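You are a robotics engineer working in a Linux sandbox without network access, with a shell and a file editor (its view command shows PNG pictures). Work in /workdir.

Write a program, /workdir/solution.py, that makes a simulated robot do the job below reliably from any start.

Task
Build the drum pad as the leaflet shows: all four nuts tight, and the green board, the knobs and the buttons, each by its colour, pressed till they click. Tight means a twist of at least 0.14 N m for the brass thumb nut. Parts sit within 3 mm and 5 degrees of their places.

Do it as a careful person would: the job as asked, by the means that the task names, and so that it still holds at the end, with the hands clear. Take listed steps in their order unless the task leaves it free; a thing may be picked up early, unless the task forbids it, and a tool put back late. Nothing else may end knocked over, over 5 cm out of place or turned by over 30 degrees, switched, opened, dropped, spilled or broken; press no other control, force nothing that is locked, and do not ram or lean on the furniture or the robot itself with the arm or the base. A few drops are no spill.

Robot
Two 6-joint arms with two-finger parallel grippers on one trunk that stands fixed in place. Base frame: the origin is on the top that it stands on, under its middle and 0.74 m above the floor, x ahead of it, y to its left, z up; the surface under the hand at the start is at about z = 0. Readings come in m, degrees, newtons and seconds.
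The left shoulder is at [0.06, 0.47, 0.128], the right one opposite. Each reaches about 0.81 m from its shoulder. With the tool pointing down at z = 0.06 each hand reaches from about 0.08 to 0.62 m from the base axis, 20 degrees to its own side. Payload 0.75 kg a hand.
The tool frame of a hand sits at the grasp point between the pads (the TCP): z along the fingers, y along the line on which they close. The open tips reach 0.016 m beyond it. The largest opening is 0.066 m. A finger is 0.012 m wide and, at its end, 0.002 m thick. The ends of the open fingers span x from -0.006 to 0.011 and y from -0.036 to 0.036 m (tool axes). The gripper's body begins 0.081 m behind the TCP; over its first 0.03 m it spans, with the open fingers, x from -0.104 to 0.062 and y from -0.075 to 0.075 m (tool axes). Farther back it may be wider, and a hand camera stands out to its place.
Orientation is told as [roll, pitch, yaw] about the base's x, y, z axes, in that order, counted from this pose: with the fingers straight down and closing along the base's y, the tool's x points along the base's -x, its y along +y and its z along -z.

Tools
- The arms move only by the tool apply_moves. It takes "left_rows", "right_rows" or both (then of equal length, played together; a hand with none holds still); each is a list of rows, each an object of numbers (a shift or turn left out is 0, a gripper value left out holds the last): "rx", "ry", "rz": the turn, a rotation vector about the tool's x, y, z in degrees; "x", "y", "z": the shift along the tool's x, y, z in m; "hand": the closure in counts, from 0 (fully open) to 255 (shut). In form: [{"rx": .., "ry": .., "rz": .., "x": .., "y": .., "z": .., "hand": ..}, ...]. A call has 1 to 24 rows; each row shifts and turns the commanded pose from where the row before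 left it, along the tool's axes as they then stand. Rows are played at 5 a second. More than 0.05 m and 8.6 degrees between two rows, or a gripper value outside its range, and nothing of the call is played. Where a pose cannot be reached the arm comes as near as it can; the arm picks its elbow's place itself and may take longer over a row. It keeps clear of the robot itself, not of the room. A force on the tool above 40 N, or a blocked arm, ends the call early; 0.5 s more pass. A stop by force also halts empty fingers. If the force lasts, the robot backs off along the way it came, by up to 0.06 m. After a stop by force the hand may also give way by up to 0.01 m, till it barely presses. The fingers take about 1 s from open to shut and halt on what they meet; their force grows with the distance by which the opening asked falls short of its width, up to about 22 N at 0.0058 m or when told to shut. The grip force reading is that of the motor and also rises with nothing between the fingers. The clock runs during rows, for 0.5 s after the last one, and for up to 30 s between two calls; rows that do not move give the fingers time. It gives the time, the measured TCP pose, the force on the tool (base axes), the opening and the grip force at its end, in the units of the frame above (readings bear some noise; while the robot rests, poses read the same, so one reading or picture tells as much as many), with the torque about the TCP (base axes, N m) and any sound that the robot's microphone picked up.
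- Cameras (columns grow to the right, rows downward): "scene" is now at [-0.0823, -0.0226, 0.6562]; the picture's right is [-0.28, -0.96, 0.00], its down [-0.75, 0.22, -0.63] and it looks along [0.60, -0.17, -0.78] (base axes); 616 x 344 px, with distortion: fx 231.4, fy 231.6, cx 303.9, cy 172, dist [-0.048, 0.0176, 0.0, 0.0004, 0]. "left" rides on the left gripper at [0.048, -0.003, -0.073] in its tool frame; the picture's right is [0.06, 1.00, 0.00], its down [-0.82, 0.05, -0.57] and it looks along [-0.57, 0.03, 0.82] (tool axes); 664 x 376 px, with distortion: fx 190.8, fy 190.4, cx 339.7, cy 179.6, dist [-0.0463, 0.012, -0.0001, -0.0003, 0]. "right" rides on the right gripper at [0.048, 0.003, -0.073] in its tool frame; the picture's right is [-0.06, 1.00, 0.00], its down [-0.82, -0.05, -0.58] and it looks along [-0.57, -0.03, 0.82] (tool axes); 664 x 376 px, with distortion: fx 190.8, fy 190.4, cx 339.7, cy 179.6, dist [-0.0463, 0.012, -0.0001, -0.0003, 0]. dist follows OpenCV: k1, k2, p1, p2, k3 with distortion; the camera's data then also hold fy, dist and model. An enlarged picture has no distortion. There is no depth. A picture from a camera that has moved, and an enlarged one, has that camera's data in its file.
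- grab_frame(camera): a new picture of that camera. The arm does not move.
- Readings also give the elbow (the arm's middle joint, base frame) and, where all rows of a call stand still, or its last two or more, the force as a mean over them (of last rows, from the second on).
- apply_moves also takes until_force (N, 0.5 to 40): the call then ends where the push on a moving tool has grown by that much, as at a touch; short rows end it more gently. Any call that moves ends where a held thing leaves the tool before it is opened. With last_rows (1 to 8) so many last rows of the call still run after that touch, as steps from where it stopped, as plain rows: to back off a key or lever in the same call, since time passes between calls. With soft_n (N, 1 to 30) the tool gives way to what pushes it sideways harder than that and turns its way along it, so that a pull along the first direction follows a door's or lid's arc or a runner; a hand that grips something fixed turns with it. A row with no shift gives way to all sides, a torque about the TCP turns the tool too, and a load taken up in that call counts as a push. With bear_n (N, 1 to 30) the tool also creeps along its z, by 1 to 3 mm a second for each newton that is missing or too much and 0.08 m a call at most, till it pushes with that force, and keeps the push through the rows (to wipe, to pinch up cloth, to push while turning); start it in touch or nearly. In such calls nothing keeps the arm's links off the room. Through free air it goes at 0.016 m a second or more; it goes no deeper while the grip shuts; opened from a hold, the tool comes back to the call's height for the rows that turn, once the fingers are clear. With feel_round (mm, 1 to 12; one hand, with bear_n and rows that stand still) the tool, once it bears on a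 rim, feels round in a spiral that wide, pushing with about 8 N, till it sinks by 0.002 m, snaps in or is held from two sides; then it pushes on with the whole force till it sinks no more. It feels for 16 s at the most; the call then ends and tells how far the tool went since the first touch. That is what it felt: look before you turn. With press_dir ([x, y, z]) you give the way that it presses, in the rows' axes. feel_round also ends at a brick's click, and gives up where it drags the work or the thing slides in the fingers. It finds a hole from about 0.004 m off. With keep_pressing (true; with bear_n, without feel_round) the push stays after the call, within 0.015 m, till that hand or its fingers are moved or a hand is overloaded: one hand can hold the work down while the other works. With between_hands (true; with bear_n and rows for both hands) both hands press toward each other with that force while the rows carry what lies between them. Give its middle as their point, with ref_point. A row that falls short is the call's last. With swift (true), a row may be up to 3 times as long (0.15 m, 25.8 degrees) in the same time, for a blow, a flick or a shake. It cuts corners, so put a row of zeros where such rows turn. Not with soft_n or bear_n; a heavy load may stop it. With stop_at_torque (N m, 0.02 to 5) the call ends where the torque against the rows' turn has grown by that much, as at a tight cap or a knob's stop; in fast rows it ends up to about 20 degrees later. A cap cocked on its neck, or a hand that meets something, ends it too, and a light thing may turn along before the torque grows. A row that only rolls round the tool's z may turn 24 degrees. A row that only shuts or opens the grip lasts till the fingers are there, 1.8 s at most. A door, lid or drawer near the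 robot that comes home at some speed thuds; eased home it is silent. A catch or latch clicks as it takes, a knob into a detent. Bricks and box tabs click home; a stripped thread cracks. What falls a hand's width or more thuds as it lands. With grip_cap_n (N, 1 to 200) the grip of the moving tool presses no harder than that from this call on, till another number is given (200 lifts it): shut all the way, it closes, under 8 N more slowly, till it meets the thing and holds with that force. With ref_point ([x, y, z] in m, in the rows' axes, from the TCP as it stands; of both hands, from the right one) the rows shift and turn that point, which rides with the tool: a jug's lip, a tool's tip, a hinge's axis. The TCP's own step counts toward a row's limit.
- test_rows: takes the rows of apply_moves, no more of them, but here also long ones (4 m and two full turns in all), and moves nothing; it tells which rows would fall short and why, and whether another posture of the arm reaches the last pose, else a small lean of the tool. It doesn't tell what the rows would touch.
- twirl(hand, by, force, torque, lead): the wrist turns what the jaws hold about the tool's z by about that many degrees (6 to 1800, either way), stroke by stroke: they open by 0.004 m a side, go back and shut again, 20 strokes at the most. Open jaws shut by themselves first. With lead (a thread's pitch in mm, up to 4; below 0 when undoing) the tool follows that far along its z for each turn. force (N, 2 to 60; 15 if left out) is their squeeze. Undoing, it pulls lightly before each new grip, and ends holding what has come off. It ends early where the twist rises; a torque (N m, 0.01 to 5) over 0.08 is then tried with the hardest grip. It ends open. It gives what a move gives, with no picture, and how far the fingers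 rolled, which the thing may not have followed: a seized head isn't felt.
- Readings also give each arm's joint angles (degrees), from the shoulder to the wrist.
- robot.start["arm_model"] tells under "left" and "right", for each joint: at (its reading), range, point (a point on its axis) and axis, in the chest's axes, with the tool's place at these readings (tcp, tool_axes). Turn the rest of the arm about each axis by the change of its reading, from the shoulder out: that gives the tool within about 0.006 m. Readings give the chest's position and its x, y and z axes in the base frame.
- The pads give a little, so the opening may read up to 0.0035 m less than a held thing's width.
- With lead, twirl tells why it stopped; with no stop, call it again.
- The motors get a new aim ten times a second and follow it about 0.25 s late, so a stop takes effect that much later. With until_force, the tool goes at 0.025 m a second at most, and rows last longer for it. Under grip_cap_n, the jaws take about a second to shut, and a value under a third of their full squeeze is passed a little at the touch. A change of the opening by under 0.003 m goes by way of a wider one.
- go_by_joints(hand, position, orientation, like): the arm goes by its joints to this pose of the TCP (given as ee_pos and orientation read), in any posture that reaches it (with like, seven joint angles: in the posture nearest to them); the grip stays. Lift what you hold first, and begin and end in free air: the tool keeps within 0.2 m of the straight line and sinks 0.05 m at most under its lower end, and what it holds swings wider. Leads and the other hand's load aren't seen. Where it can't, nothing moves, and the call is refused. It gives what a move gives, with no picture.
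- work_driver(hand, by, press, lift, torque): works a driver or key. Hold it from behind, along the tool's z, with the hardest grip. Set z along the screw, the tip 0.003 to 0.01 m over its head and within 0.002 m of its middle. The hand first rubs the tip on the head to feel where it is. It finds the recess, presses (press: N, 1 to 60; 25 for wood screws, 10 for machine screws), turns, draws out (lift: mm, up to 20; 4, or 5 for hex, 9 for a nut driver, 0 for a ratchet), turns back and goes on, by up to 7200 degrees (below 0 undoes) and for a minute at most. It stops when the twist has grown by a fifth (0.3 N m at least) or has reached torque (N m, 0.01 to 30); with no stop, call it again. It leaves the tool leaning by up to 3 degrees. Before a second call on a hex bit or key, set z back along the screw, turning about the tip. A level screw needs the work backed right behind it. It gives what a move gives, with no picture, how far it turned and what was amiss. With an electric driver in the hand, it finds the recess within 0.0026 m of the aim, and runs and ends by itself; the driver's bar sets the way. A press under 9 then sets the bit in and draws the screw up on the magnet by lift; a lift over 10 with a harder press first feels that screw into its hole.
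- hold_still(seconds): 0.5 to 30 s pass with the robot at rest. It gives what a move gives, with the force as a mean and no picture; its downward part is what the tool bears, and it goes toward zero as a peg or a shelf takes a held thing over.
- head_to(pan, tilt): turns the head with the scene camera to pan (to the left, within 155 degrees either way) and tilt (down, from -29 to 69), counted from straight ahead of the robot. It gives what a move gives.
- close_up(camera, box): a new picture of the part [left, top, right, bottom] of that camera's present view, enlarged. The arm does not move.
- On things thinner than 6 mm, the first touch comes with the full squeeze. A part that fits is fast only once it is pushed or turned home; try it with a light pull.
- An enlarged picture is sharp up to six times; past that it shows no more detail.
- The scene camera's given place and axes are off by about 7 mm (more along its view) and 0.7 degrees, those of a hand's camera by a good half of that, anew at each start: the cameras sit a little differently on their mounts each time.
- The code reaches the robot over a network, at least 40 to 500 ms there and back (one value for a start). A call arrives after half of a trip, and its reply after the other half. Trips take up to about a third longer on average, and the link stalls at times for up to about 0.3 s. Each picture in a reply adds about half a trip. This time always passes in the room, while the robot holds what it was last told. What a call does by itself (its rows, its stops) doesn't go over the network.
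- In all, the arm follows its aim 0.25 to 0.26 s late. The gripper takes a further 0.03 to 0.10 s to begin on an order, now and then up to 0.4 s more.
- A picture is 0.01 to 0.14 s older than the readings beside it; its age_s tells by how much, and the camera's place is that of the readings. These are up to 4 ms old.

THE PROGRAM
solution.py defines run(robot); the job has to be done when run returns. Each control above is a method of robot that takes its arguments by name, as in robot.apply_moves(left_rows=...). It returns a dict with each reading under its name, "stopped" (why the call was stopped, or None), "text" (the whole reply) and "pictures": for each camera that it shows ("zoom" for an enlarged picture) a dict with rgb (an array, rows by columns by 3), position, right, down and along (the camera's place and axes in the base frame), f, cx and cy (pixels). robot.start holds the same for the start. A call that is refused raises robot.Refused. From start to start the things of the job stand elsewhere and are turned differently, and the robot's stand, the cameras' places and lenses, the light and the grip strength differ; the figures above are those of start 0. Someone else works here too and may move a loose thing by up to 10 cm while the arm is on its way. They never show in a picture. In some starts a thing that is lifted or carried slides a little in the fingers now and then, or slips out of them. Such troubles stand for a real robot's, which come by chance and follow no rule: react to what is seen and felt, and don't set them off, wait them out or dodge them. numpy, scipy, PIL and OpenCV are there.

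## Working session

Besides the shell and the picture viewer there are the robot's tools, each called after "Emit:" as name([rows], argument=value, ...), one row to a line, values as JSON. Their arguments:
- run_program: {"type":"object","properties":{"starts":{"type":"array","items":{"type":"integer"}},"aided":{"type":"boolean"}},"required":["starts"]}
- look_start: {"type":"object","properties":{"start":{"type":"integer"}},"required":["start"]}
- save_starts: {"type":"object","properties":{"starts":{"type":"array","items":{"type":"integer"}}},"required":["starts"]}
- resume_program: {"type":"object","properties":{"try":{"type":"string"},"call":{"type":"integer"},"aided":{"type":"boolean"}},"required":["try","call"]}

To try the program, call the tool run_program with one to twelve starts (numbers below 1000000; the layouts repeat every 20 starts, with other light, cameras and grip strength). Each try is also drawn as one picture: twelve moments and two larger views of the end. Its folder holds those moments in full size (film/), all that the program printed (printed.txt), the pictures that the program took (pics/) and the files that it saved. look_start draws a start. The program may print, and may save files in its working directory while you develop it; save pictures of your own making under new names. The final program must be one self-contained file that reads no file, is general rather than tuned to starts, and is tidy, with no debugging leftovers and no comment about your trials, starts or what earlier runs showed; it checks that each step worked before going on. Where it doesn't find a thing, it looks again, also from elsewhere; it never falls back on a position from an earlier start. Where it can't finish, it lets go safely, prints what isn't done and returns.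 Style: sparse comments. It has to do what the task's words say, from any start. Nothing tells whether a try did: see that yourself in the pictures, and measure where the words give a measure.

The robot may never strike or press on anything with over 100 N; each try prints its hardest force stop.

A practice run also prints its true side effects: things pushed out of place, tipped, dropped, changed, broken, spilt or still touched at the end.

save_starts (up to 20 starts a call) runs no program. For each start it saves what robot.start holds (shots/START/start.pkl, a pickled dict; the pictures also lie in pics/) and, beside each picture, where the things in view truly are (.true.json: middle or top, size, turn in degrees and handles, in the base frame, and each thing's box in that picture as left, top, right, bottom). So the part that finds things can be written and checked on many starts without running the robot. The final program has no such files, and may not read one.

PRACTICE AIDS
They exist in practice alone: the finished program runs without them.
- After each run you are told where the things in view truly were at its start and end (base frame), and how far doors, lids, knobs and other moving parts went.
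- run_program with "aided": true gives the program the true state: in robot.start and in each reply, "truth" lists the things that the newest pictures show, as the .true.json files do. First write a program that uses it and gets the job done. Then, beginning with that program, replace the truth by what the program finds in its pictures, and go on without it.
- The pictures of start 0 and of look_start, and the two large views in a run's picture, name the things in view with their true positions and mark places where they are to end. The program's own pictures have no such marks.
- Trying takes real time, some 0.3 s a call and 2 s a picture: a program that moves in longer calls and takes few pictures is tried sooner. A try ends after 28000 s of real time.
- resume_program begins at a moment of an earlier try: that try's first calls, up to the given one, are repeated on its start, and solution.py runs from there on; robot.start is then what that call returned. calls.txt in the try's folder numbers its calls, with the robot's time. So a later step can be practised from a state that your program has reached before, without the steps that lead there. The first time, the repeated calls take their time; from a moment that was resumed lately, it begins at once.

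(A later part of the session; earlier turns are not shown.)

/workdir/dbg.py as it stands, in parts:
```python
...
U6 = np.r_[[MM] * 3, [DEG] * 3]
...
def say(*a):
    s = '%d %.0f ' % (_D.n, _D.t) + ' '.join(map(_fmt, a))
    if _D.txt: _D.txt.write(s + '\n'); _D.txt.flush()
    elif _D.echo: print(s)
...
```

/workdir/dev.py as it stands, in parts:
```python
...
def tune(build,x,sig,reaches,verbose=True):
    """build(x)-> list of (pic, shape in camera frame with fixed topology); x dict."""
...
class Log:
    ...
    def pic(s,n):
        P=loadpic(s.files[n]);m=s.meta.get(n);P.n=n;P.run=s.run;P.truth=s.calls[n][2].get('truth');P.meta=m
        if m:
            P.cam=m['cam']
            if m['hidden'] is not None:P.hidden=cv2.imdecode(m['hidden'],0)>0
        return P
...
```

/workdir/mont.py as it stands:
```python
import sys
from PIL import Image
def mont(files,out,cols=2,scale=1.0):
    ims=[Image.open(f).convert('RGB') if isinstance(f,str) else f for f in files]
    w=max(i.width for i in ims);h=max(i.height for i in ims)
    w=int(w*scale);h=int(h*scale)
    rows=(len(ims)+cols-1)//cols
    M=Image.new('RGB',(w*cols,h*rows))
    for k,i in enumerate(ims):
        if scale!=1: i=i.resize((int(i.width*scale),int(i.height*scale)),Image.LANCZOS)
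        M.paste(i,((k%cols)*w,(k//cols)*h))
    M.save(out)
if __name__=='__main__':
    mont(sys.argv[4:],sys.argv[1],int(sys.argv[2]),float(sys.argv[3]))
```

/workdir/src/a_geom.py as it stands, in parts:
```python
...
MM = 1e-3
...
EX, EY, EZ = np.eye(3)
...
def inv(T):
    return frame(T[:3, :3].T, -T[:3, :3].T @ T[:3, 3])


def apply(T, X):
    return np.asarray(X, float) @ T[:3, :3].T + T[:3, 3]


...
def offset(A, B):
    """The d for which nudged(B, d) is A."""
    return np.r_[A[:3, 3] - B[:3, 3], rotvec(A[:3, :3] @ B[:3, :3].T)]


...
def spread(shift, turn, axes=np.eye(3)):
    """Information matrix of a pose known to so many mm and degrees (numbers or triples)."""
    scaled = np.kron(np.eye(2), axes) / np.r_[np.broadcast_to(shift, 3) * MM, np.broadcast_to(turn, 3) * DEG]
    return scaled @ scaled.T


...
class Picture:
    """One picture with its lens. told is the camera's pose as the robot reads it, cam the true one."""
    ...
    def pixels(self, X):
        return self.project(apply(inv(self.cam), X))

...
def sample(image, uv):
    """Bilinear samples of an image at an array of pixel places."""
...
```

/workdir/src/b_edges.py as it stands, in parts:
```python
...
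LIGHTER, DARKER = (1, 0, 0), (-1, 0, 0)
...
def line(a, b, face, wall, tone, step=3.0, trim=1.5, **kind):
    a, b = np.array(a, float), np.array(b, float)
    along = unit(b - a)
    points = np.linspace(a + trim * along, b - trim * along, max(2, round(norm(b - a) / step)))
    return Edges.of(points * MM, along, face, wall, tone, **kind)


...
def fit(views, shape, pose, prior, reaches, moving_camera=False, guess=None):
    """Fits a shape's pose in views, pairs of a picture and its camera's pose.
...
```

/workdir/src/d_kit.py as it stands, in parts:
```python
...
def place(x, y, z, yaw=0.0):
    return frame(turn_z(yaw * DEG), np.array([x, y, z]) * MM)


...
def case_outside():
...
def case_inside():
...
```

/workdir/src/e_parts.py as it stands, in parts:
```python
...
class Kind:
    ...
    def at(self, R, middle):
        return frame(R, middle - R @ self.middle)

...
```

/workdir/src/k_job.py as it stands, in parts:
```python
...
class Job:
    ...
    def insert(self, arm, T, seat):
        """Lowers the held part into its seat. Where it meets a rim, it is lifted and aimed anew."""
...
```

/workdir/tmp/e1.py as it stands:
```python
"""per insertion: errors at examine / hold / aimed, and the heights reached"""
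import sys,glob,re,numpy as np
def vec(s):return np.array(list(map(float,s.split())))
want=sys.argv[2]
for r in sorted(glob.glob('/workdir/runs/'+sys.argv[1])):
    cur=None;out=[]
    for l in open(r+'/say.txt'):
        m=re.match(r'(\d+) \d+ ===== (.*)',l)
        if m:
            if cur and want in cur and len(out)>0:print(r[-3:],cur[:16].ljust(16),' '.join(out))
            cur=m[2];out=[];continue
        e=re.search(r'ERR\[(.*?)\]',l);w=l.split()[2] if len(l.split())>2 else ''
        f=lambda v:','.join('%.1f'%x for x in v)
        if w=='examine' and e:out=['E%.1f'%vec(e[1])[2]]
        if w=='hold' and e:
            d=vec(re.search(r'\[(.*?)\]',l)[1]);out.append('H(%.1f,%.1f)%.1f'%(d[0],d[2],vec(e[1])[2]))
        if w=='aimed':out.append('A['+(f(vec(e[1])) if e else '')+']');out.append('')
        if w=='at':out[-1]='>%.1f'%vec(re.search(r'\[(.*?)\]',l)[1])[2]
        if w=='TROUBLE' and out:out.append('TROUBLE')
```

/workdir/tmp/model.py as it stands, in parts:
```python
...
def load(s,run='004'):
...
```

View /workdir/tmp/a.png

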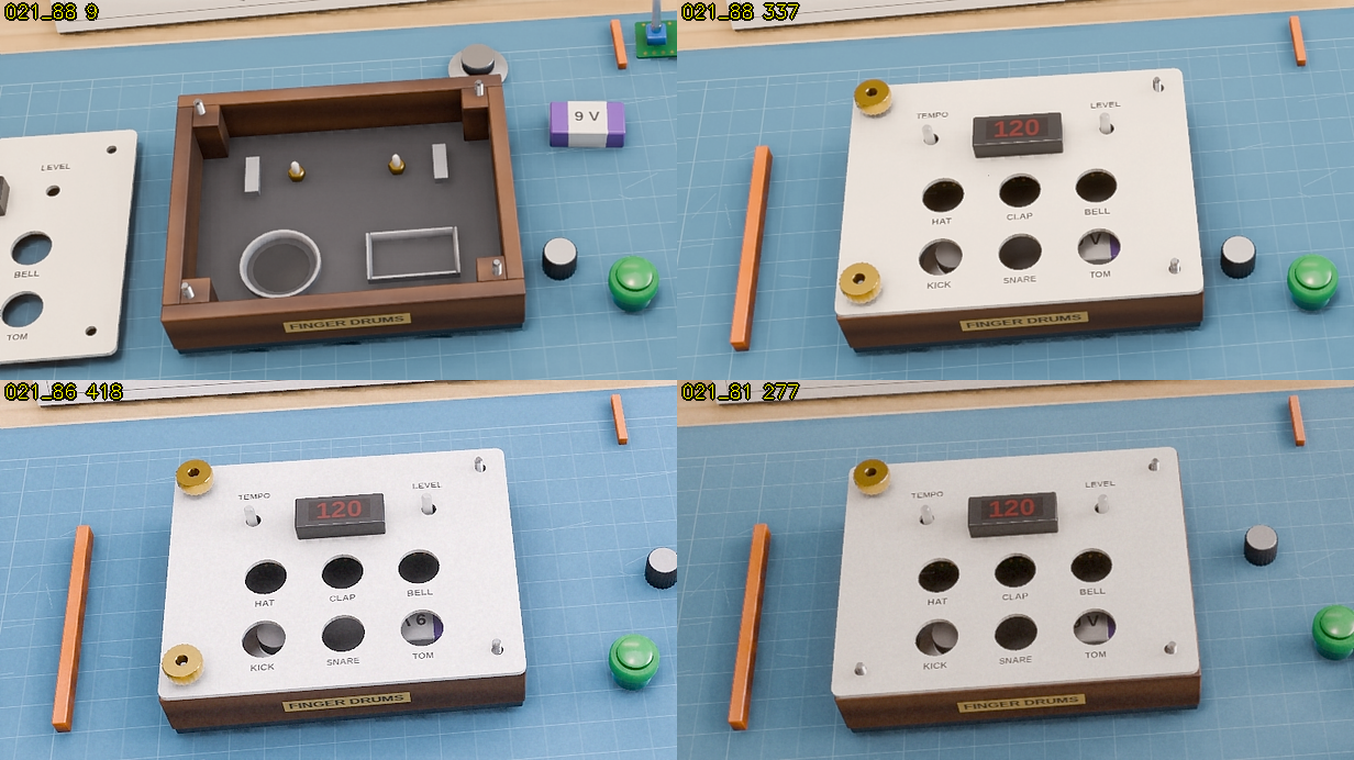

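```bash
cd /workdir && cat > tmp/e3.py <<'EOF'
import sys;sys.path.insert(0,'/workdir')
from dev import *
import re
D=[]
for r in sorted(glob.glob('/workdir/runs/021*'))+sorted(glob.glob('/workdir/runs/020*')):
    L=Log(os.path.basename(r))
    for l in open(r+'/say.txt'):
        m=re.match(r'(\d+) \d+ case (\S+) \[(.*?)\]',l)
        if m and float(m[2])>.6:
            P=L.pic(int(m[1]));v=np.array(list(map(float,m[3].split())))
            t={x['name']:x for x in P.truth or []}
            D.append(dict(run=r[-11:],n=int(m[1]),pic={**P.__dict__},est=place(v[0],v[1],0,v[5]),c=L.c,names=t))
pickle.dump(D,open('/workdir/tmp/casepics.pkl','wb'));print(len(D),list(D[0]['names']))
EOF
python3 tmp/e3.py; cat > tmp/e4.py <<'EOF'
import sys;sys.path.insert(0,'/workdir')
from dev import *
D=pickle.load(open('/workdir/tmp/casepics.pkl','rb'))
def mk(d):
    P=Picture.__new__(Picture);P.__dict__.update(d);return P
for d in D:d['P']=mk(d['pic'])
F=[d for d in D if d['n']<12]
for d in F:d['est']=fit([(d['P'],d['P'].cam)],case_outside()+case_inside(),d['est'],spread((30,30,.01),(.01,.01,10)),[2,1.5]).pose
ims=[]
for d in F[:3]:
    y,z=np.meshgrid(np.arange(110,-110,-1/6),np.arange(60,0,-1/6));X=np.dstack([0*y-79.6,y,z])*MM
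    im=sample(d['P'].rgb,d['P'].pixels(apply(d['est'],X))).copy();im[::60,::60]=255;ims.append(Image.fromarray((255*(im/255)**.7).astype(np.uint8)))
mont(ims,'/workdir/tmp/a.png',1,1)
EOF
python3 tmp/e4.py
```

```text
107 ['block battery', 'small loudspeaker', 'top plate', 'encoder board', 'brass thumb nut', 'yellow arcade button', 'green arcade button', 'red arcade button', 'blue arcade button', 'encoder knob']
```

View /workdir/tmp/a.png

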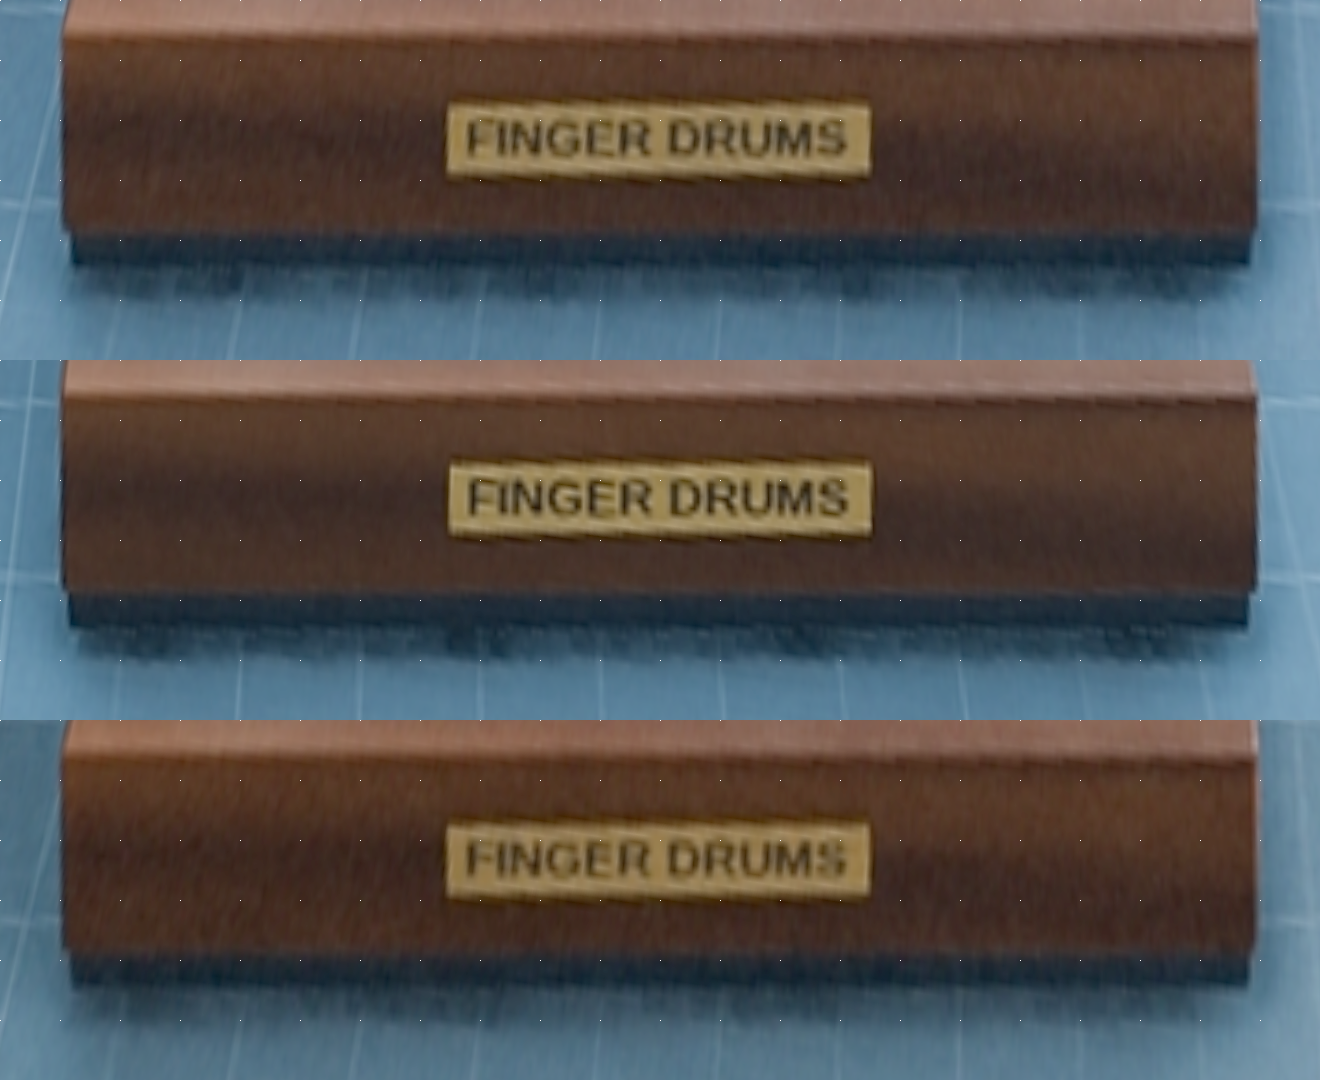

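```bash
cd /workdir && cat >> tmp/e4.py <<'EOF'
def front(x):
    e=line((-79.6,-99,x['b']),(-79.6,99,x['b']),-EX,-EZ,(0,.6,1),step=4,crease=True)
    for s in (1,-1):
        e+=line((-79.6,s*x['w'],22),(-79.6,s*x['w'],48),-EX,s*EY,(0,.6,1),step=2,crease=True)
        e+=line((-79.6,s*x['l'],31),(-79.6,s*x['l'],43),-EX,s*EY,LIGHTER,step=1,crease=True)
        e+=line((-79.6,-35,x['m']+s*x['h']),(-79.6,35,x['m']+s*x['h']),-EX,s*EZ,LIGHTER,crease=True)
    return e
x=tune(lambda x:[(d['P'],front(x).at(inv(d['P'].cam)@d['est'])) for d in F],dict(b=21.3,w=99.6,l=35.3,m=36.8,h=6.),dict(b=2,w=2,l=2,m=2,h=2),[2,2,1.5,1.5]);print(x)
for d in D:
    f=fit([(d['P'],d['P'].cam)],front(x),d['est'],spread((3,3,.01),(.01,.01,1)),[5,3,2,1.5,1.5])
    print(d['run'],d['n'],(offset(d['est'],np.eye(4))/U6)[[0,1,5]],(offset(f.pose,np.eye(4))/U6)[[0,1,5]],'%.2f'%f.share)
EOF
python3 tmp/e4.py | head -90
```

```text
rms 0.21 in 0.61
{'b': np.float64(21.40825282266316), 'w': np.float64(100.50398340776324), 'l': np.float64(36.67634353231761), 'm': np.float64(36.88080683089901), 'h': np.float64(5.730989620811284)}
021_start55 9 [-0.5  -0.25 -0.01] [-0.5  -1.35 -0.02] 0.88
021_start55 366 [ 1.8  0.  -0.1] [-0.38 -1.21 -0.05] 0.88
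021_start55 486 [ 2.   0.1 -0.1] [-0.19 -1.15 -0.1 ] 0.88
021_start55 606 [ 2.   0.2 -0.2] [-0.15 -0.98 -0.13] 0.88
021_start55 722 [-9.2 -7.6 -8.1] [-11.53  -8.52  -8.11] 0.89
021_start55 773 [-9.1 -7.5 -8.1] [-11.49  -8.43  -8.09] 0.88
021_start55 1094 [-9.3 -7.4 -8.1] [-11.53  -8.37  -8.09] 0.89
021_start55 1204 [-9.1 -7.4 -8.1] [-11.39  -8.3   -8.08] 0.88
021_start80 9 [-0.49 -0.21 -0.01] [-0.45 -1.17 -0.04] 0.85
021_start80 335 [-1.1 -0.5 -0.3] [-0.22 -1.14 -0.07] 0.84
021_start80 381 [-1.4 -0.2 -0.1] [-0.52 -0.9   0.18] 0.85
021_start80 486 [-1.3 -0.1 -0.1] [-0.44 -0.7   0.13] 0.84
021_start80 594 [-1.5 -0.1 -0.2] [-0.64 -0.74  0.07] 0.84
021_start80 658 [-10.7  -5.4  -6.2] [-9.95 -6.32 -5.92] 0.85
021_start80 741 [-10.9  -5.3  -6.2] [-10.13  -6.22  -5.98] 0.85
021_start81 9 [-0.53 -0.3  -0.02] [-0.58 -1.36 -0.03] 0.88
021_start81 38 [-0.5 -0.3  0. ] [-0.6  -1.38 -0.04] 0.88
021_start81 277 [-0.1  1.5 -0.2] [-0.52  0.59 -0.04] 0.84
021_start81 312 [-0.1  1.5 -0.2] [-0.49  0.61 -0.03] 0.84
021_start81 344 [-0.   1.4 -0.2] [-0.47  0.53 -0.04] 0.84
021_start81 377 [-0.   1.3 -0.2] [-0.43  0.5  -0.03] 0.84
021_start81 407 [-0.   1.4 -0.2] [-0.41  0.46 -0.07] 0.84
021_start81 420 [ 0.   1.4 -0.2] [-0.41  0.48 -0.06] 0.84
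021_start81 433 [ 0.   1.4 -0.2] [-0.41  0.45 -0.05] 0.84
021_start81 446 [ 0.   1.4 -0.2] [-0.41  0.47 -0.06] 0.84
021_start82 9 [-0.44 -0.2  -0.01] [-0.38 -1.34 -0.01] 0.77
021_start82 312 [-0.2 -1.1 -0.2] [-0.19 -1.41 -0.05] 0.80
021_start82 441 [-0.1 -1.3 -0.2] [-0.09 -1.61 -0.06] 0.79
021_start82 569 [-0.2 -1.2 -0.3] [-0.22 -1.55 -0.14] 0.79
021_start82 739 [-8.9 -5.9 -5.6] [-8.97 -6.24 -5.52] 0.81
021_start83 9 [-0.55 -0.26 -0.02] [-0.62 -1.27 -0.01] 0.87
021_start83 313 [-1.  -1.3 -0.9] [-0.29 -1.43 -0.12] 0.87
021_start83 421 [-1.  -1.3 -0.9] [-0.31 -1.47 -0.15] 0.87
021_start83 431 [-1.  -1.3 -0.9] [-0.32 -1.45 -0.15] 0.87
021_start83 468 [-1.  -1.3 -0.9] [-0.32 -1.46 -0.15] 0.87
021_start83 501 [-0.9 -1.3 -0.8] [-0.25 -1.49 -0.16] 0.87
021_start83 607 [-0.9 -1.3 -0.9] [-0.21 -1.43 -0.14] 0.87
021_start83 618 [-0.9 -1.3 -0.9] [-0.2  -1.4  -0.14] 0.87
021_start83 645 [-0.9 -1.3 -0.9] [-0.21 -1.4  -0.13] 0.87
021_start83 652 [-0.9 -1.3 -0.9] [-0.2  -1.43 -0.16] 0.87
021_start83 679 [-0.9 -1.3 -0.9] [-0.21 -1.43 -0.15] 0.87
021_start83 686 [-0.9 -1.3 -0.9] [-0.2  -1.4  -0.14] 0.87
021_start83 713 [-0.9 -1.3 -0.9] [-0.21 -1.42 -0.14] 0.87
021_start84 9 [-0.46 -0.2  -0.01] [-0.44  1.08 -0.06] 0.88
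021_start84 263 [-1.4 -0.4 -0.3] [-0.47 -1.37  0.02] 0.87
021_start84 391 [-1.5 -0.6 -0.2] [-0.57 -1.49  0.12] 0.88
021_start84 493 [-1.7 -0.6 -0.2] [-0.76 -1.4   0.1 ] 0.87
021_start84 598 [-2.1 -0.7 -0.4] [-1.08 -1.51 -0.09] 0.87
021_start86 9 [-0.46 -0.2  -0.01] [-0.4  -1.31 -0.02] 0.88
021_start86 292 [-1.9  0.3 -0.4] [-0.25  0.72 -0.06] 0.83
021_start86 418 [-1.8  0.2 -0.3] [-0.16  0.67 -0.03] 0.83
021_start86 513 [-1.8  0.1 -0.3] [-0.13  0.62 -0.  ] 0.84
021_start86 646 [-1.8  0.3 -0.4] [-0.17  0.7  -0.06] 0.83
021_start86 752 [-17.5  -7.3 -10.3] [-16.19  -9.   -10.03] 0.88
021_start86 814 [-22.5  -9.  -13.2] [-21.32 -10.73 -12.9 ] 0.90
021_start87 9 [-0.33 -0.18 -0.02] [-0.45 -1.2  -0.03] 0.88
021_start87 301 [-0.7  0.3 -0.4] [-0.31  0.69 -0.08] 0.84
021_start87 444 [-0.7  0.4 -0.4] [-0.29  0.7  -0.11] 0.83
021_start87 585 [-1.   0.7 -0.5] [-0.54 -0.72 -0.23] 0.88
021_start87 728 [-11.2  -4.5  -7. ] [-10.98  -5.94  -6.67] 0.88
021_start88 9 [-0.51 -0.19 -0.01] [-0.48 -1.34 -0.04] 0.89
021_start88 238 [-1.4  0.4 -0.6] [-0.44  0.61 -0.07] 0.84
021_start88 337 [-1.3  0.4 -0.6] [-0.33  0.66 -0.11] 0.84
021_start88 432 [-1.3  0.3 -0.6] [-0.29  0.56 -0.08] 0.84
021_start88 557 [-1.2  0.6 -0.6] [-0.27  0.76 -0.12] 0.84
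021_start88 753 [-8.4 -3.6 -5.2] [-7.44 -3.46 -4.74] 0.85
021_start90 9 [-0.46 -0.12 -0.  ] [-0.47 -1.07 -0.04] 0.81
021_start90 208 [ 5.4 -7.7 -4.8] [ 4.63 -8.7  -5.07] 0.79
021_start90 235 [  5.6 -10.1  -6.8] [ 5.64 -9.42 -6.65] 0.77
021_start90 274 [  7.3 -11.6  -7.7] [  7.29 -10.88  -7.85] 0.76
021_start90 323 [ 12.3 -21.  -13.9] [ 12.26 -21.94 -14.46] 0.76
021_start90 330 [ 12.3 -21.  -13.9] [ 12.28 -21.96 -14.47] 0.76
021_start90 337 [ 12.3 -21.  -13.9] [ 12.29 -21.94 -14.46] 0.76
021_start90 344 [ 12.3 -21.  -13.9] [ 12.28 -21.98 -14.46] 0.76
021_start91 9 [-0.45 -0.21 -0.  ] [-0.47 -1.45 -0.02] 0.87
021_start91 328 [1.2 1.2 0.2] [-0.35  1.24  0.02] 0.87
021_start91 448 [1.3 1.1 0.2] [-0.31  1.22  0.03] 0.88
021_start91 599 [1.3 1.2 0.1] [-0.33  1.33 -0.01] 0.87
021_start91 705 [1.3 1.4 0.2] [-0.25  1.44  0.04] 0.88
021_start94 9 [-0.4  -0.29 -0.  ] [-0.46 -1.33 -0.03] 0.88
021_start94 261 [-0.1 -1.  -0.8] [-0.47 -1.29  0.  ] 0.88
021_start94 377 [ 0.  -1.  -0.9] [-0.35 -1.29 -0.03] 0.88
021_start94 509 [-0.2 -0.8 -1. ] [-0.54 -1.06 -0.15] 0.89
021_start94 715 [-9.3 -6.3 -6.9] [-9.68 -6.43 -6.06] 0.88
020_start55 9 [-0.5  -0.25 -0.01] [-0.5  -1.36 -0.03] 0.88
020_start55 144 [-0.4 -0.2  0. ] [-0.42 -1.31 -0.01] 0.88
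020_start55 160 [-0.4 -0.2  0. ] [-0.42 -1.28 -0.01] 0.89
020_start60 9 [-0.51 -0.14 -0.01] [-0.44 -1.14 -0.03] 0.85
```

```bash
cd /workdir && sed -i 's/^x=tune.*/x=dict(b=21.4,w=99.5,l=35.3,m=36.85,h=5.9)/' tmp/e4.py && python3 tmp/e4.py | awk '$2<800' | awk 'NR%2==1 || $2<12' | head -60
```

```text
021_start55 9 [-0.5  -0.25 -0.01] [-0.49 -0.17 -0.04] 0.96
021_start55 486 [ 2.   0.1 -0.1] [-0.18  0.03 -0.13] 0.97
021_start55 722 [-9.2 -7.6 -8.1] [-11.34  -7.32  -8.13] 0.94
021_start80 9 [-0.49 -0.21 -0.01] [-0.46 -0.11 -0.03] 0.96
021_start80 381 [-1.4 -0.2 -0.1] [-0.53  0.18  0.17] 0.96
021_start80 594 [-1.5 -0.1 -0.2] [-0.65  0.29  0.06] 0.96
021_start80 741 [-10.9  -5.3  -6.2] [-10.03  -5.13  -6.  ] 0.96
021_start81 9 [-0.53 -0.3  -0.02] [-0.58 -0.18 -0.05] 0.96
021_start81 38 [-0.5 -0.3  0. ] [-0.58 -0.19 -0.06] 0.97
021_start81 312 [-0.1  1.5 -0.2] [-0.49 -0.14 -0.05] 0.96
021_start81 377 [-0.   1.3 -0.2] [-0.41 -0.26 -0.05] 0.97
021_start81 420 [ 0.   1.4 -0.2] [-0.41 -0.28 -0.08] 0.96
021_start81 446 [ 0.   1.4 -0.2] [-0.4  -0.29 -0.07] 0.96
021_start82 9 [-0.44 -0.2  -0.01] [-0.38 -0.17 -0.02] 0.84
021_start82 312 [-0.2 -1.1 -0.2] [-0.18 -0.26 -0.08] 0.87
021_start82 569 [-0.2 -1.2 -0.3] [-0.23 -0.37 -0.13] 0.86
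021_start83 9 [-0.55 -0.26 -0.02] [-0.61 -0.12 -0.05] 0.98
021_start83 421 [-1.  -1.3 -0.9] [-0.3  -0.27 -0.16] 0.97
021_start83 468 [-1.  -1.3 -0.9] [-0.3  -0.28 -0.17] 0.98
021_start83 607 [-0.9 -1.3 -0.9] [-0.19 -0.21 -0.16] 0.93
021_start83 645 [-0.9 -1.3 -0.9] [-0.18 -0.2  -0.15] 0.93
021_start83 679 [-0.9 -1.3 -0.9] [-0.18 -0.21 -0.17] 0.93
021_start83 713 [-0.9 -1.3 -0.9] [-0.19 -0.24 -0.18] 0.93
021_start84 9 [-0.46 -0.2  -0.01] [-0.42 -0.19 -0.02] 0.97
021_start84 263 [-1.4 -0.4 -0.3] [-0.46  0.03  0.03] 0.97
021_start84 493 [-1.7 -0.6 -0.2] [-0.75 -0.11  0.11] 0.98
021_start86 9 [-0.46 -0.2  -0.01] [-0.39 -0.13 -0.04] 0.96
021_start86 418 [-1.8  0.2 -0.3] [-0.16 -0.11 -0.03] 0.95
021_start86 646 [-1.8  0.3 -0.4] [-0.16 -0.07 -0.08] 0.95
021_start87 9 [-0.33 -0.18 -0.02] [-0.44  0.   -0.03] 0.95
021_start87 444 [-0.7  0.4 -0.4] [-0.29  0.16 -0.12] 0.95
021_start87 728 [-11.2  -4.5  -7. ] [-10.84  -4.77  -6.7 ] 0.93
021_start88 9 [-0.51 -0.19 -0.01] [-0.48 -0.14 -0.05] 0.97
021_start88 238 [-1.4  0.4 -0.6] [-0.42 -0.2  -0.07] 0.97
021_start88 432 [-1.3  0.3 -0.6] [-0.28 -0.29 -0.08] 0.97
021_start88 753 [-8.4 -3.6 -5.2] [-7.51 -4.29 -4.75] 0.97
021_start90 9 [-0.46 -0.12 -0.  ] [-0.47 -0.07 -0.03] 0.93
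021_start90 208 [ 5.4 -7.7 -4.8] [ 4.72 -7.6  -5.1 ] 0.89
021_start90 274 [  7.3 -11.6  -7.7] [  7.15 -11.84  -7.85] 0.88
021_start90 330 [ 12.3 -21.  -13.9] [ 12.08 -22.75 -14.47] 0.89
021_start90 344 [ 12.3 -21.  -13.9] [ 12.08 -22.75 -14.47] 0.89
021_start91 9 [-0.45 -0.21 -0.  ] [-0.46 -0.19 -0.02] 0.98
021_start91 328 [1.2 1.2 0.2] [-0.33 -0.02  0.06] 0.98
021_start91 599 [1.3 1.2 0.1] [-0.31  0.05  0.03] 0.97
021_start94 9 [-0.4  -0.29 -0.  ] [-0.45 -0.12 -0.05] 0.96
021_start94 377 [ 0.  -1.  -0.9] [-0.34 -0.08 -0.05] 0.95
021_start94 715 [-9.3 -6.3 -6.9] [-9.54 -5.25 -6.08] 0.94
020_start55 9 [-0.5  -0.25 -0.01] [-0.49 -0.17 -0.04] 0.96
020_start55 144 [-0.4 -0.2  0. ] [-0.42 -0.13 -0.03] 0.97
020_start60 9 [-0.51 -0.14 -0.01] [-0.44 -0.04 -0.04] 0.96
020_start60 111 [-0.5 -0.1  0. ] [-0.41 -0.03 -0.04] 0.96
020_start60 125 [-0.5 -0.1  0. ] [-0.41 -0.03 -0.03] 0.96
020_start60 139 [-0.5 -0.1  0. ] [-0.41 -0.03 -0.03] 0.96
020_start61 9 [-0.48 -0.26  0.  ] [-0.43 -0.16 -0.03] 0.97
020_start62 9 [-0.45 -0.23 -0.01] [-0.49 -0.1  -0.04] 0.95
020_start63 9 [-0.56 -0.2  -0.04] [-0.51 -0.17 -0.06] 0.96
020_start63 137 [-0.5 -0.2  0. ] [-0.5  -0.13 -0.06] 0.96
020_start65 9 [-0.35 -0.15 -0.02] [-0.38 -0.03 -0.06] 0.95
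020_start65 115 [-0.3 -0.2  0. ] [-0.39 -0.04 -0.05] 0.95
020_start67 9 [-0.46 -0.28  0.01] [-0.43 -0.29 -0.04] 0.96
```

```bash
cd /workdir && python3 tmp/e1.py '021*' knob | cut -c1-260; python3 tmp/e1.py '021*' button | cut -c1-160;  python3 tmp/e1.py '021*' board | cut -c1-160
```

```text
t55 left knob 0      E-0.1 H(0.7,-1.4)1.3 H(-0.2,0.9)0.6 A[-1.2,-0.5,0.7] >11.1 H(-0.1,0.3)-0.0 A[-0.5,-0.2,0.7] >10.7 H(-0.0,0.2)-0.1 A[-0.5,-0.5,0.5] >10.6 H(0.0,0.0)-0.1 A[-0.9,-0.1,0.1] >10.7 H(0.0,0.0)-0.4 A[-1.0,0.4,0.6] >10.5 H(0.0,-0.1)0.5 A[-1.0,0.1,-
t55 left knob 1      E-0.1 H(-0.2,-0.8)0.4 H(-0.1,0.3)0.0 A[-0.6,-0.6,0.4] >10.7 H(0.0,-0.0)0.5 A[-1.1,0.1,0.1] >10.9 H(0.0,0.0)-0.2 A[-0.9,0.3,0.2] >10.6 H(0.0,-0.0)-0.5 A[-0.6,-0.3,0.2] >10.8 H(0.0,-0.1)-0.0 A[-1.2,-0.6,0.5] >11.0 H(0.0,-0.1)0.0 A[-1.2,0.0,0
t55 left knob 2      E-0.2 H(0.2,-1.2)1.1 H(-0.1,0.6)0.8 A[-0.7,-0.1,0.2] >10.9 H(0.0,-0.0)0.4 A[-0.9,-0.2,1.0] >10.8 H(0.0,0.0)-0.2 A[-0.5,-0.7,0.7] >11.0 H(-0.0,0.1)-0.2 A[-0.6,-0.4,0.2] >10.9 H(0.1,-0.2)-0.2 A[-1.6,-0.4,0.3] >10.8 H(0.0,0.0)0.5 A[-0.9,-0.3,
t55 right knob 0     E-0.1 H(-0.1,-0.5)1.2 H(0.0,0.2)0.7 A[-0.6,-0.4,0.4] >10.4 H(0.6,-1.8)2.1 A[-1.0,-1.1,1.9] >12.2 H(0.0,0.1)1.8 A[-0.6,-0.9,2.0] >12.1 H(-0.0,0.2)1.1 A[-1.0,-0.9,1.8] >3.3
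t80 left knob 0      E-0.2 H(0.6,-0.2)0.2 H(0.2,-0.3)0.8 A[-0.2,-0.2,0.5] >2.1
t80 right knob 0     E-0.4 H(0.8,-1.0)0.8 H(-0.2,0.5)1.2 A[-0.6,-0.2,0.8] >3.1
t82 left knob 0      E-0.2 H(1.1,-1.7)1.4 H(-0.1,0.9)-0.0 A[-0.1,-0.1,-0.0] >12.1 H(-0.1,0.4)-0.4 A[-1.0,-0.1,-0.3] >10.7 H(0.0,-0.1)0.1 A[-0.6,-0.1,0.7] >10.7 H(-0.0,0.2)-0.2 A[-0.5,-0.0,0.2] >7.9 H(-0.0,0.0)-0.2 A[-1.0,0.3,0.7] >3.6
t82 right knob 0     E-0.3 H(0.3,-0.6)0.6 H(-0.1,0.3)-0.6 A[-0.6,0.7,-0.6] >10.2 H(-0.1,0.2)-0.4 A[-0.5,0.5,-0.0] >2.2
t84 left knob 0      E-0.4 H(1.0,-0.9)0.9 H(0.1,-0.2)0.8 A[-1.0,-0.5,1.2] >2.3
t84 right knob 0     E-0.4 H(-0.2,-0.2)0.3 H(-0.2,0.7)-0.5 A[-0.1,0.5,-0.6] >4.2
t86 left knob 0      E-0.4 H(0.5,-1.2)0.6 H(-0.1,0.8)-0.5 A[-0.9,0.4,-0.0] >3.4
t86 right knob 0     E-0.4 H(0.8,-0.5)0.2 H(-0.0,0.1)-0.1 A[-0.4,0.2,-0.1] >10.6 H(0.0,-0.1)0.5 A[-0.4,0.1,-0.3] >10.5 H(0.0,-0.0)0.3 A[-0.3,0.0,-0.5] >3.3
t87 left knob 0      E-0.1 H(0.8,-1.2)1.4 H(0.1,0.5)1.0 A[-1.6,-0.1,0.7] >1.5
t87 right knob 0     E-0.2 H(-0.1,-0.6)0.1 H(-0.0,0.2)0.3 A[-0.7,0.5,0.4] >5.7
t88 left knob 0      E-0.1 H(1.5,-1.6)1.0 H(-0.4,0.9)0.5 A[-1.1,-0.3,0.6] >5.5
t88 right knob 0     E-0.3 H(0.1,-0.3)0.7 H(-0.0,0.3)0.1 A[0.0,0.0,0.0] >4.9
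t91 left knob 0      E-0.4 H(0.9,-0.6)0.9 H(0.3,-0.7)0.5 A[-0.8,0.1,0.3] >11.0 H(0.2,-0.4)1.1 A[-0.5,-1.0,1.1] >11.4 H(-0.1,0.0)1.4 A[-0.8,-0.8,1.5] >11.4 H(0.0,-0.0)1.2 A[-0.1,-0.6,1.3] >2.5
t91 right knob 0     E-0.3 H(0.1,-0.5)0.0 H(-0.2,0.8)-0.4 A[-0.2,-0.0,-0.6] >3.3
t94 left knob 0      E-0.1 H(1.1,-1.4)1.4 H(-0.2,0.7)0.0 A[-0.6,-0.0,0.6] >10.7 H(-0.0,0.0)-0.2 A[-0.4,0.1,0.4] >10.7 H(0.0,-0.1)0.1 A[-1.2,0.0,-0.1] >10.5 H(-0.0,0.0)0.2 A[-0.9,-0.7,0.6] >4.9
t94 right knob 0     E-0.2 H(0.4,-0.0)0.3 H(-0.0,0.1)-0.2 A[0.1,0.2,0.3] >5.8
t55 left yellow butt E0.8 H(0.0,-0.9)1.3 H(0.2,0.1)0.3 A[-1.1,0.1,-0.0] >2.5
t55 middle green but E-0.3 H(-0.2,-0.9)0.6 H(0.3,-0.2)0.4 A[-0.1,-0.1,0.1] >3.5
t55 right yellow but E0.5 H(0.3,-0.9)0.5 H(0.2,-0.3)1.2 A[-1.3,0.3,0.9] >5.9
t55 left red button  E-0.3 H(0.9,-1.2)0.8 H(0.9,-0.1)0.6 A[-1.1,0.1,-0.1] >2.4
t55 middle blue butt E0.7 H(-0.3,0.0)0.0 H(0.1,-0.0)-0.1 A[-1.0,0.7,-0.2] >3.4
t55 right red button E0.3 H(0.3,-1.0)1.3 H(0.2,-0.2)0.4 A[-1.2,0.2,0.6] >4.1
t80 left yellow butt E-0.4 H(0.2,-0.7)0.8 H(0.3,-0.3)0.4 A[-0.5,-0.0,0.5] >5.2
t80 middle green but E-0.2 H(-0.1,-0.2)-0.3 H(0.3,-0.6)1.2 A[-0.8,0.2,1.0] >8.7
t80 right yellow but E0.3 H(-0.1,0.1)0.3 H(0.3,-0.5)0.5 A[-1.1,0.4,0.3] >3.5
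t80 left red button  E-0.2 H(0.1,-0.8)0.3 H(0.2,-0.2)0.0 A[-1.0,-0.2,0.9] >6.6
t80 middle blue butt E0.4 H(-0.2,-0.1)0.9 H(0.3,-0.5)0.1 A[-0.6,0.3,0.5] >4.3
t80 right red button E-0.7 H(-0.7,-0.9)-0.3 H(0.2,-0.3)-0.4 A[-1.2,-0.2,-0.3] >6.0
t82 left yellow butt E0.5 H(0.1,-0.4)0.2 H(0.3,-0.3)0.7 A[-0.4,-0.5,-0.1] >5.3
t82 middle green but E-0.2 H(-0.6,-0.2)-0.2 H(0.3,-0.6)0.7 A[-0.7,-0.1,1.2] >16.8 H(-0.1,0.0)0.6 A[-1.1,-0.0,1.0] >5.1
t82 right yellow but E0.4 H(0.3,-0.2)0.3 H(0.3,-0.6)0.7 A[-1.3,-0.6,0.5] >6.5
t82 left red button  E-0.7 H(-0.9,0.3)-0.1 H(0.6,-1.0)0.7 A[-0.8,-0.0,0.7] >3.9
t82 middle blue butt E0.5 H(0.4,0.2)0.4 H(0.2,-0.3)0.1 A[-0.5,-0.1,0.2] >2.5
t82 right red button E-0.2 H(-0.0,-0.1)-0.7 H(0.3,-0.4)-0.2 A[-0.7,-0.3,0.3] >6.1
t84 left yellow butt E-0.0 H(-0.2,0.7)-0.4 H(0.2,-0.1)-0.2 A[-0.9,0.5,0.3] >4.3
t84 middle green but E-0.5 H(-0.0,-0.5)-0.3 H(0.3,-0.3)0.6 A[-0.7,0.8,-0.5] >6.2
t84 right yellow but E0.3 H(-0.2,0.5)-0.8 H(0.4,-0.7)0.8 A[-1.3,-0.2,0.6] >5.0
t84 left red button  E-0.8 H(0.1,0.2)-1.3 H(0.2,-0.0)-0.3 A[0.1,0.0,-0.4] >5.2
t84 middle blue butt E-0.8 H(0.1,0.0)-0.9 H(0.3,-0.4)0.1 A[-0.4,0.4,0.1] >3.7
t84 right red button E-0.2 H(-0.0,-0.4)-0.2 H(0.2,-0.3)-0.3 A[-0.5,0.6,-0.3] >6.4
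t86 left yellow butt E0.6 H(1.0,-0.8)1.3 H(0.2,-0.2)0.9 A[-0.8,-0.3,0.3] >2.5
t86 middle green but E0.0 H(-0.5,-0.1)0.2 H(0.5,-0.7)0.7 A[-0.4,0.3,-0.1] >5.0
t86 right yellow but E0.6 H(0.1,-0.4)1.4 H(0.2,-0.3)0.6 A[-0.7,-0.5,0.5] >3.7
t86 left red button  E-0.4 H(0.5,-1.3)0.7 H(0.2,-0.1)1.0 A[-1.4,0.6,0.8] >2.4
t86 middle blue butt E-1.0 H(-0.5,3.5)-3.8 H(0.7,-3.3)-1.3 A[1.2,0.5,-0.8] >6.0
t86 right red button E-0.1 H(-0.1,-0.4)0.8 H(0.4,-0.6)-0.2 A[-1.1,0.0,0.1] >5.0
t87 left yellow butt E0.5 H(-0.0,-0.1)0.8 H(1.1,2.2)-0.1 A[-0.2,-1.0,0.6] >7.0
t87 middle green but E0.3 H(0.3,0.3)-0.5 H(0.3,-0.4)0.4 A[-0.7,0.3,-0.7] >12.9 H(0.1,-0.1)-0.8 A[-0.2,0.8,-0.1] >16.1 H(-0.1,0.2)-0.3 A[0.1,0.6,-0.2] >4.3
t87 right yellow but E0.2 H(0.2,-0.4)0.6 H(0.3,-0.4)1.0 A[-0.7,0.1,0.7] >3.9
t87 left red button  E-0.2 H(-0.7,-0.4)-0.3 H(1.6,4.0)0.8 A[-0.3,-0.3,0.5] >2.4
t87 middle blue butt E-0.1 H(0.5,-0.8)0.2 H(0.1,0.1)0.6 A[-0.4,0.6,0.1] >4.8
t87 right red button E-0.2 H(-0.2,-0.7)0.1 H(0.3,-0.5)0.9 A[-0.6,0.2,0.3] >2.9
t88 left yellow butt E0.5 H(0.4,-0.1)-0.2 H(0.2,-0.2)-0.2 A[-1.3,-0.5,0.5] >3.8
t88 middle green but E-0.3 H(-0.3,-1.0)0.7 H(0.3,-0.2)0.0 A[-0.4,0.9,1.0] >4.4
t88 right yellow but E0.3 H(-0.3,-0.6)0.4 H(0.2,-0.2)0.8 A[-1.1,-0.7,0.7] >7.4
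t88 left red button  E-0.3 H(0.2,-1.1)-0.1 H(0.2,-0.0)-0.1 A[-1.2,-0.3,0.8] >7.5
t88 middle blue butt E0.2 H(-0.3,-0.0)0.5 H(0.1,0.1)-0.5 A[-0.5,0.2,-0.6] >4.2
t88 right red button E0.1 H(0.0,-0.9)1.0 H(0.2,-0.2)0.0 A[-1.1,0.2,-0.1] >4.3
t91 left yellow butt E0.6 H(-0.5,0.7)-0.7 H(0.2,-0.2)-0.4 A[-0.8,-0.1,-0.2] >2.2
t91 middle green but E-0.0 H(-0.3,-0.4)0.2 H(0.3,-0.6)0.3 A[-1.2,0.3,0.9] >4.9
t91 right yellow but E0.2 H(0.3,-0.6)1.2 H(0.2,-0.3)0.1 A[-0.2,-0.3,0.4] >4.7
t91 left red button  E0.3 H(0.0,-0.2)0.6 H(0.3,-0.4)0.6 A[-0.4,0.0,1.0] >5.8
t91 middle blue butt E0.3 H(0.4,-0.3)0.2 H(0.1,-0.0)-0.1 A[-0.3,0.6,0.4] >3.0
t91 right red button E0.1 H(-0.2,-0.4)0.1 H(0.3,-0.6)0.8 A[-1.2,-0.5,0.7] >6.1
t94 left yellow butt E0.8 H(0.4,-0.6)0.4 H(0.2,-0.0)0.4 A[-0.5,0.5,0.0] >5.5
t94 middle green but E-0.1 H(-0.3,-0.3)-0.5 H(0.4,-0.6)1.8 A[-1.0,0.2,0.2] >17.0 H(-0.0,0.0)0.1 A[-0.5,0.7,0.6] >5.8
t94 right yellow but E0.7 H(0.2,-0.5)1.1 H(0.2,-0.2)0.3 A[-1.0,-0.6,1.0] >6.3
t94 left red button  E-0.5 H(-0.0,-0.9)0.6 H(0.8,1.2)-0.2 A[-0.5,-0.6,0.4] >4.5
t94 middle blue butt E-0.4 H(0.1,-0.7)0.3 H(0.3,-0.3)0.7 A[-0.8,-0.3,-0.0] >4.5
t94 right red button E0.1 H(-0.1,-0.9)0.5 H(0.2,-0.3)0.4 A[-0.5,-0.7,0.3] >5.1
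t55 green board 0    E0.4 H(0.3,-0.8)1.3 H(-0.3,0.5)0.2 A[-0.5,0.2,0.7] >3.6
t80 green board 0    E0.7 H(0.1,0.5)0.2 H(0.2,-0.9)0.6 A[-0.8,-0.1,0.2] >4.7
t81 green board 0    E1.7 H(-2.2,0.7)1.4 H(0.4,-0.6)0.4 A[-0.7,-0.2,0.7] >1.8
t82 green board 0    E-0.1 H(-0.1,0.9)0.1 H(0.1,-0.5)0.3 A[-0.5,0.6,0.8] >1.8
t83 green board 0    E0.2 H(-0.1,-0.3)0.8 H(0.2,-0.7)0.7 A[-0.7,0.0,0.5] >2.6
t84 green board 0    E0.5 H(0.1,0.3)0.5 H(-0.0,-0.7)0.8 A[-0.7,0.0,0.8] >5.0
t86 green board 0    E-0.4 H(-0.2,0.3)0.3 H(0.3,-0.8)1.0 A[-0.9,0.1,0.9] >4.6
t87 green board 0    E1.5 H(0.1,0.6)0.9 H(0.2,-0.8)1.1 A[-0.8,0.5,1.3] >8.8 H(0.2,-0.1)0.2 A[-0.2,0.4,1.4] >1.5
t88 green board 0    E0.3 H(-0.6,0.1)0.5 H(0.1,-0.3)0.7 A[-0.9,0.4,0.5] >0.4
t90 green board 0    E-0.2 H(0.5,-0.4)0.1 H(0.0,-0.6)0.1 A[-0.1,-0.0,0.5] >6.3
t91 green board 0    E0.3 H(0.3,0.4)0.0 H(0.1,-0.5)0.6 A[-0.7,-0.3,0.8] >8.4 H(-0.0,0.0)0.9 A[-0.9,0.3,0.4] >4.9
t94 green board 0    E0.5 H(-0.3,-0.4)1.4 H(0.2,-0.7)0.6 A[-0.2,0.4,0.8] >1.1
```

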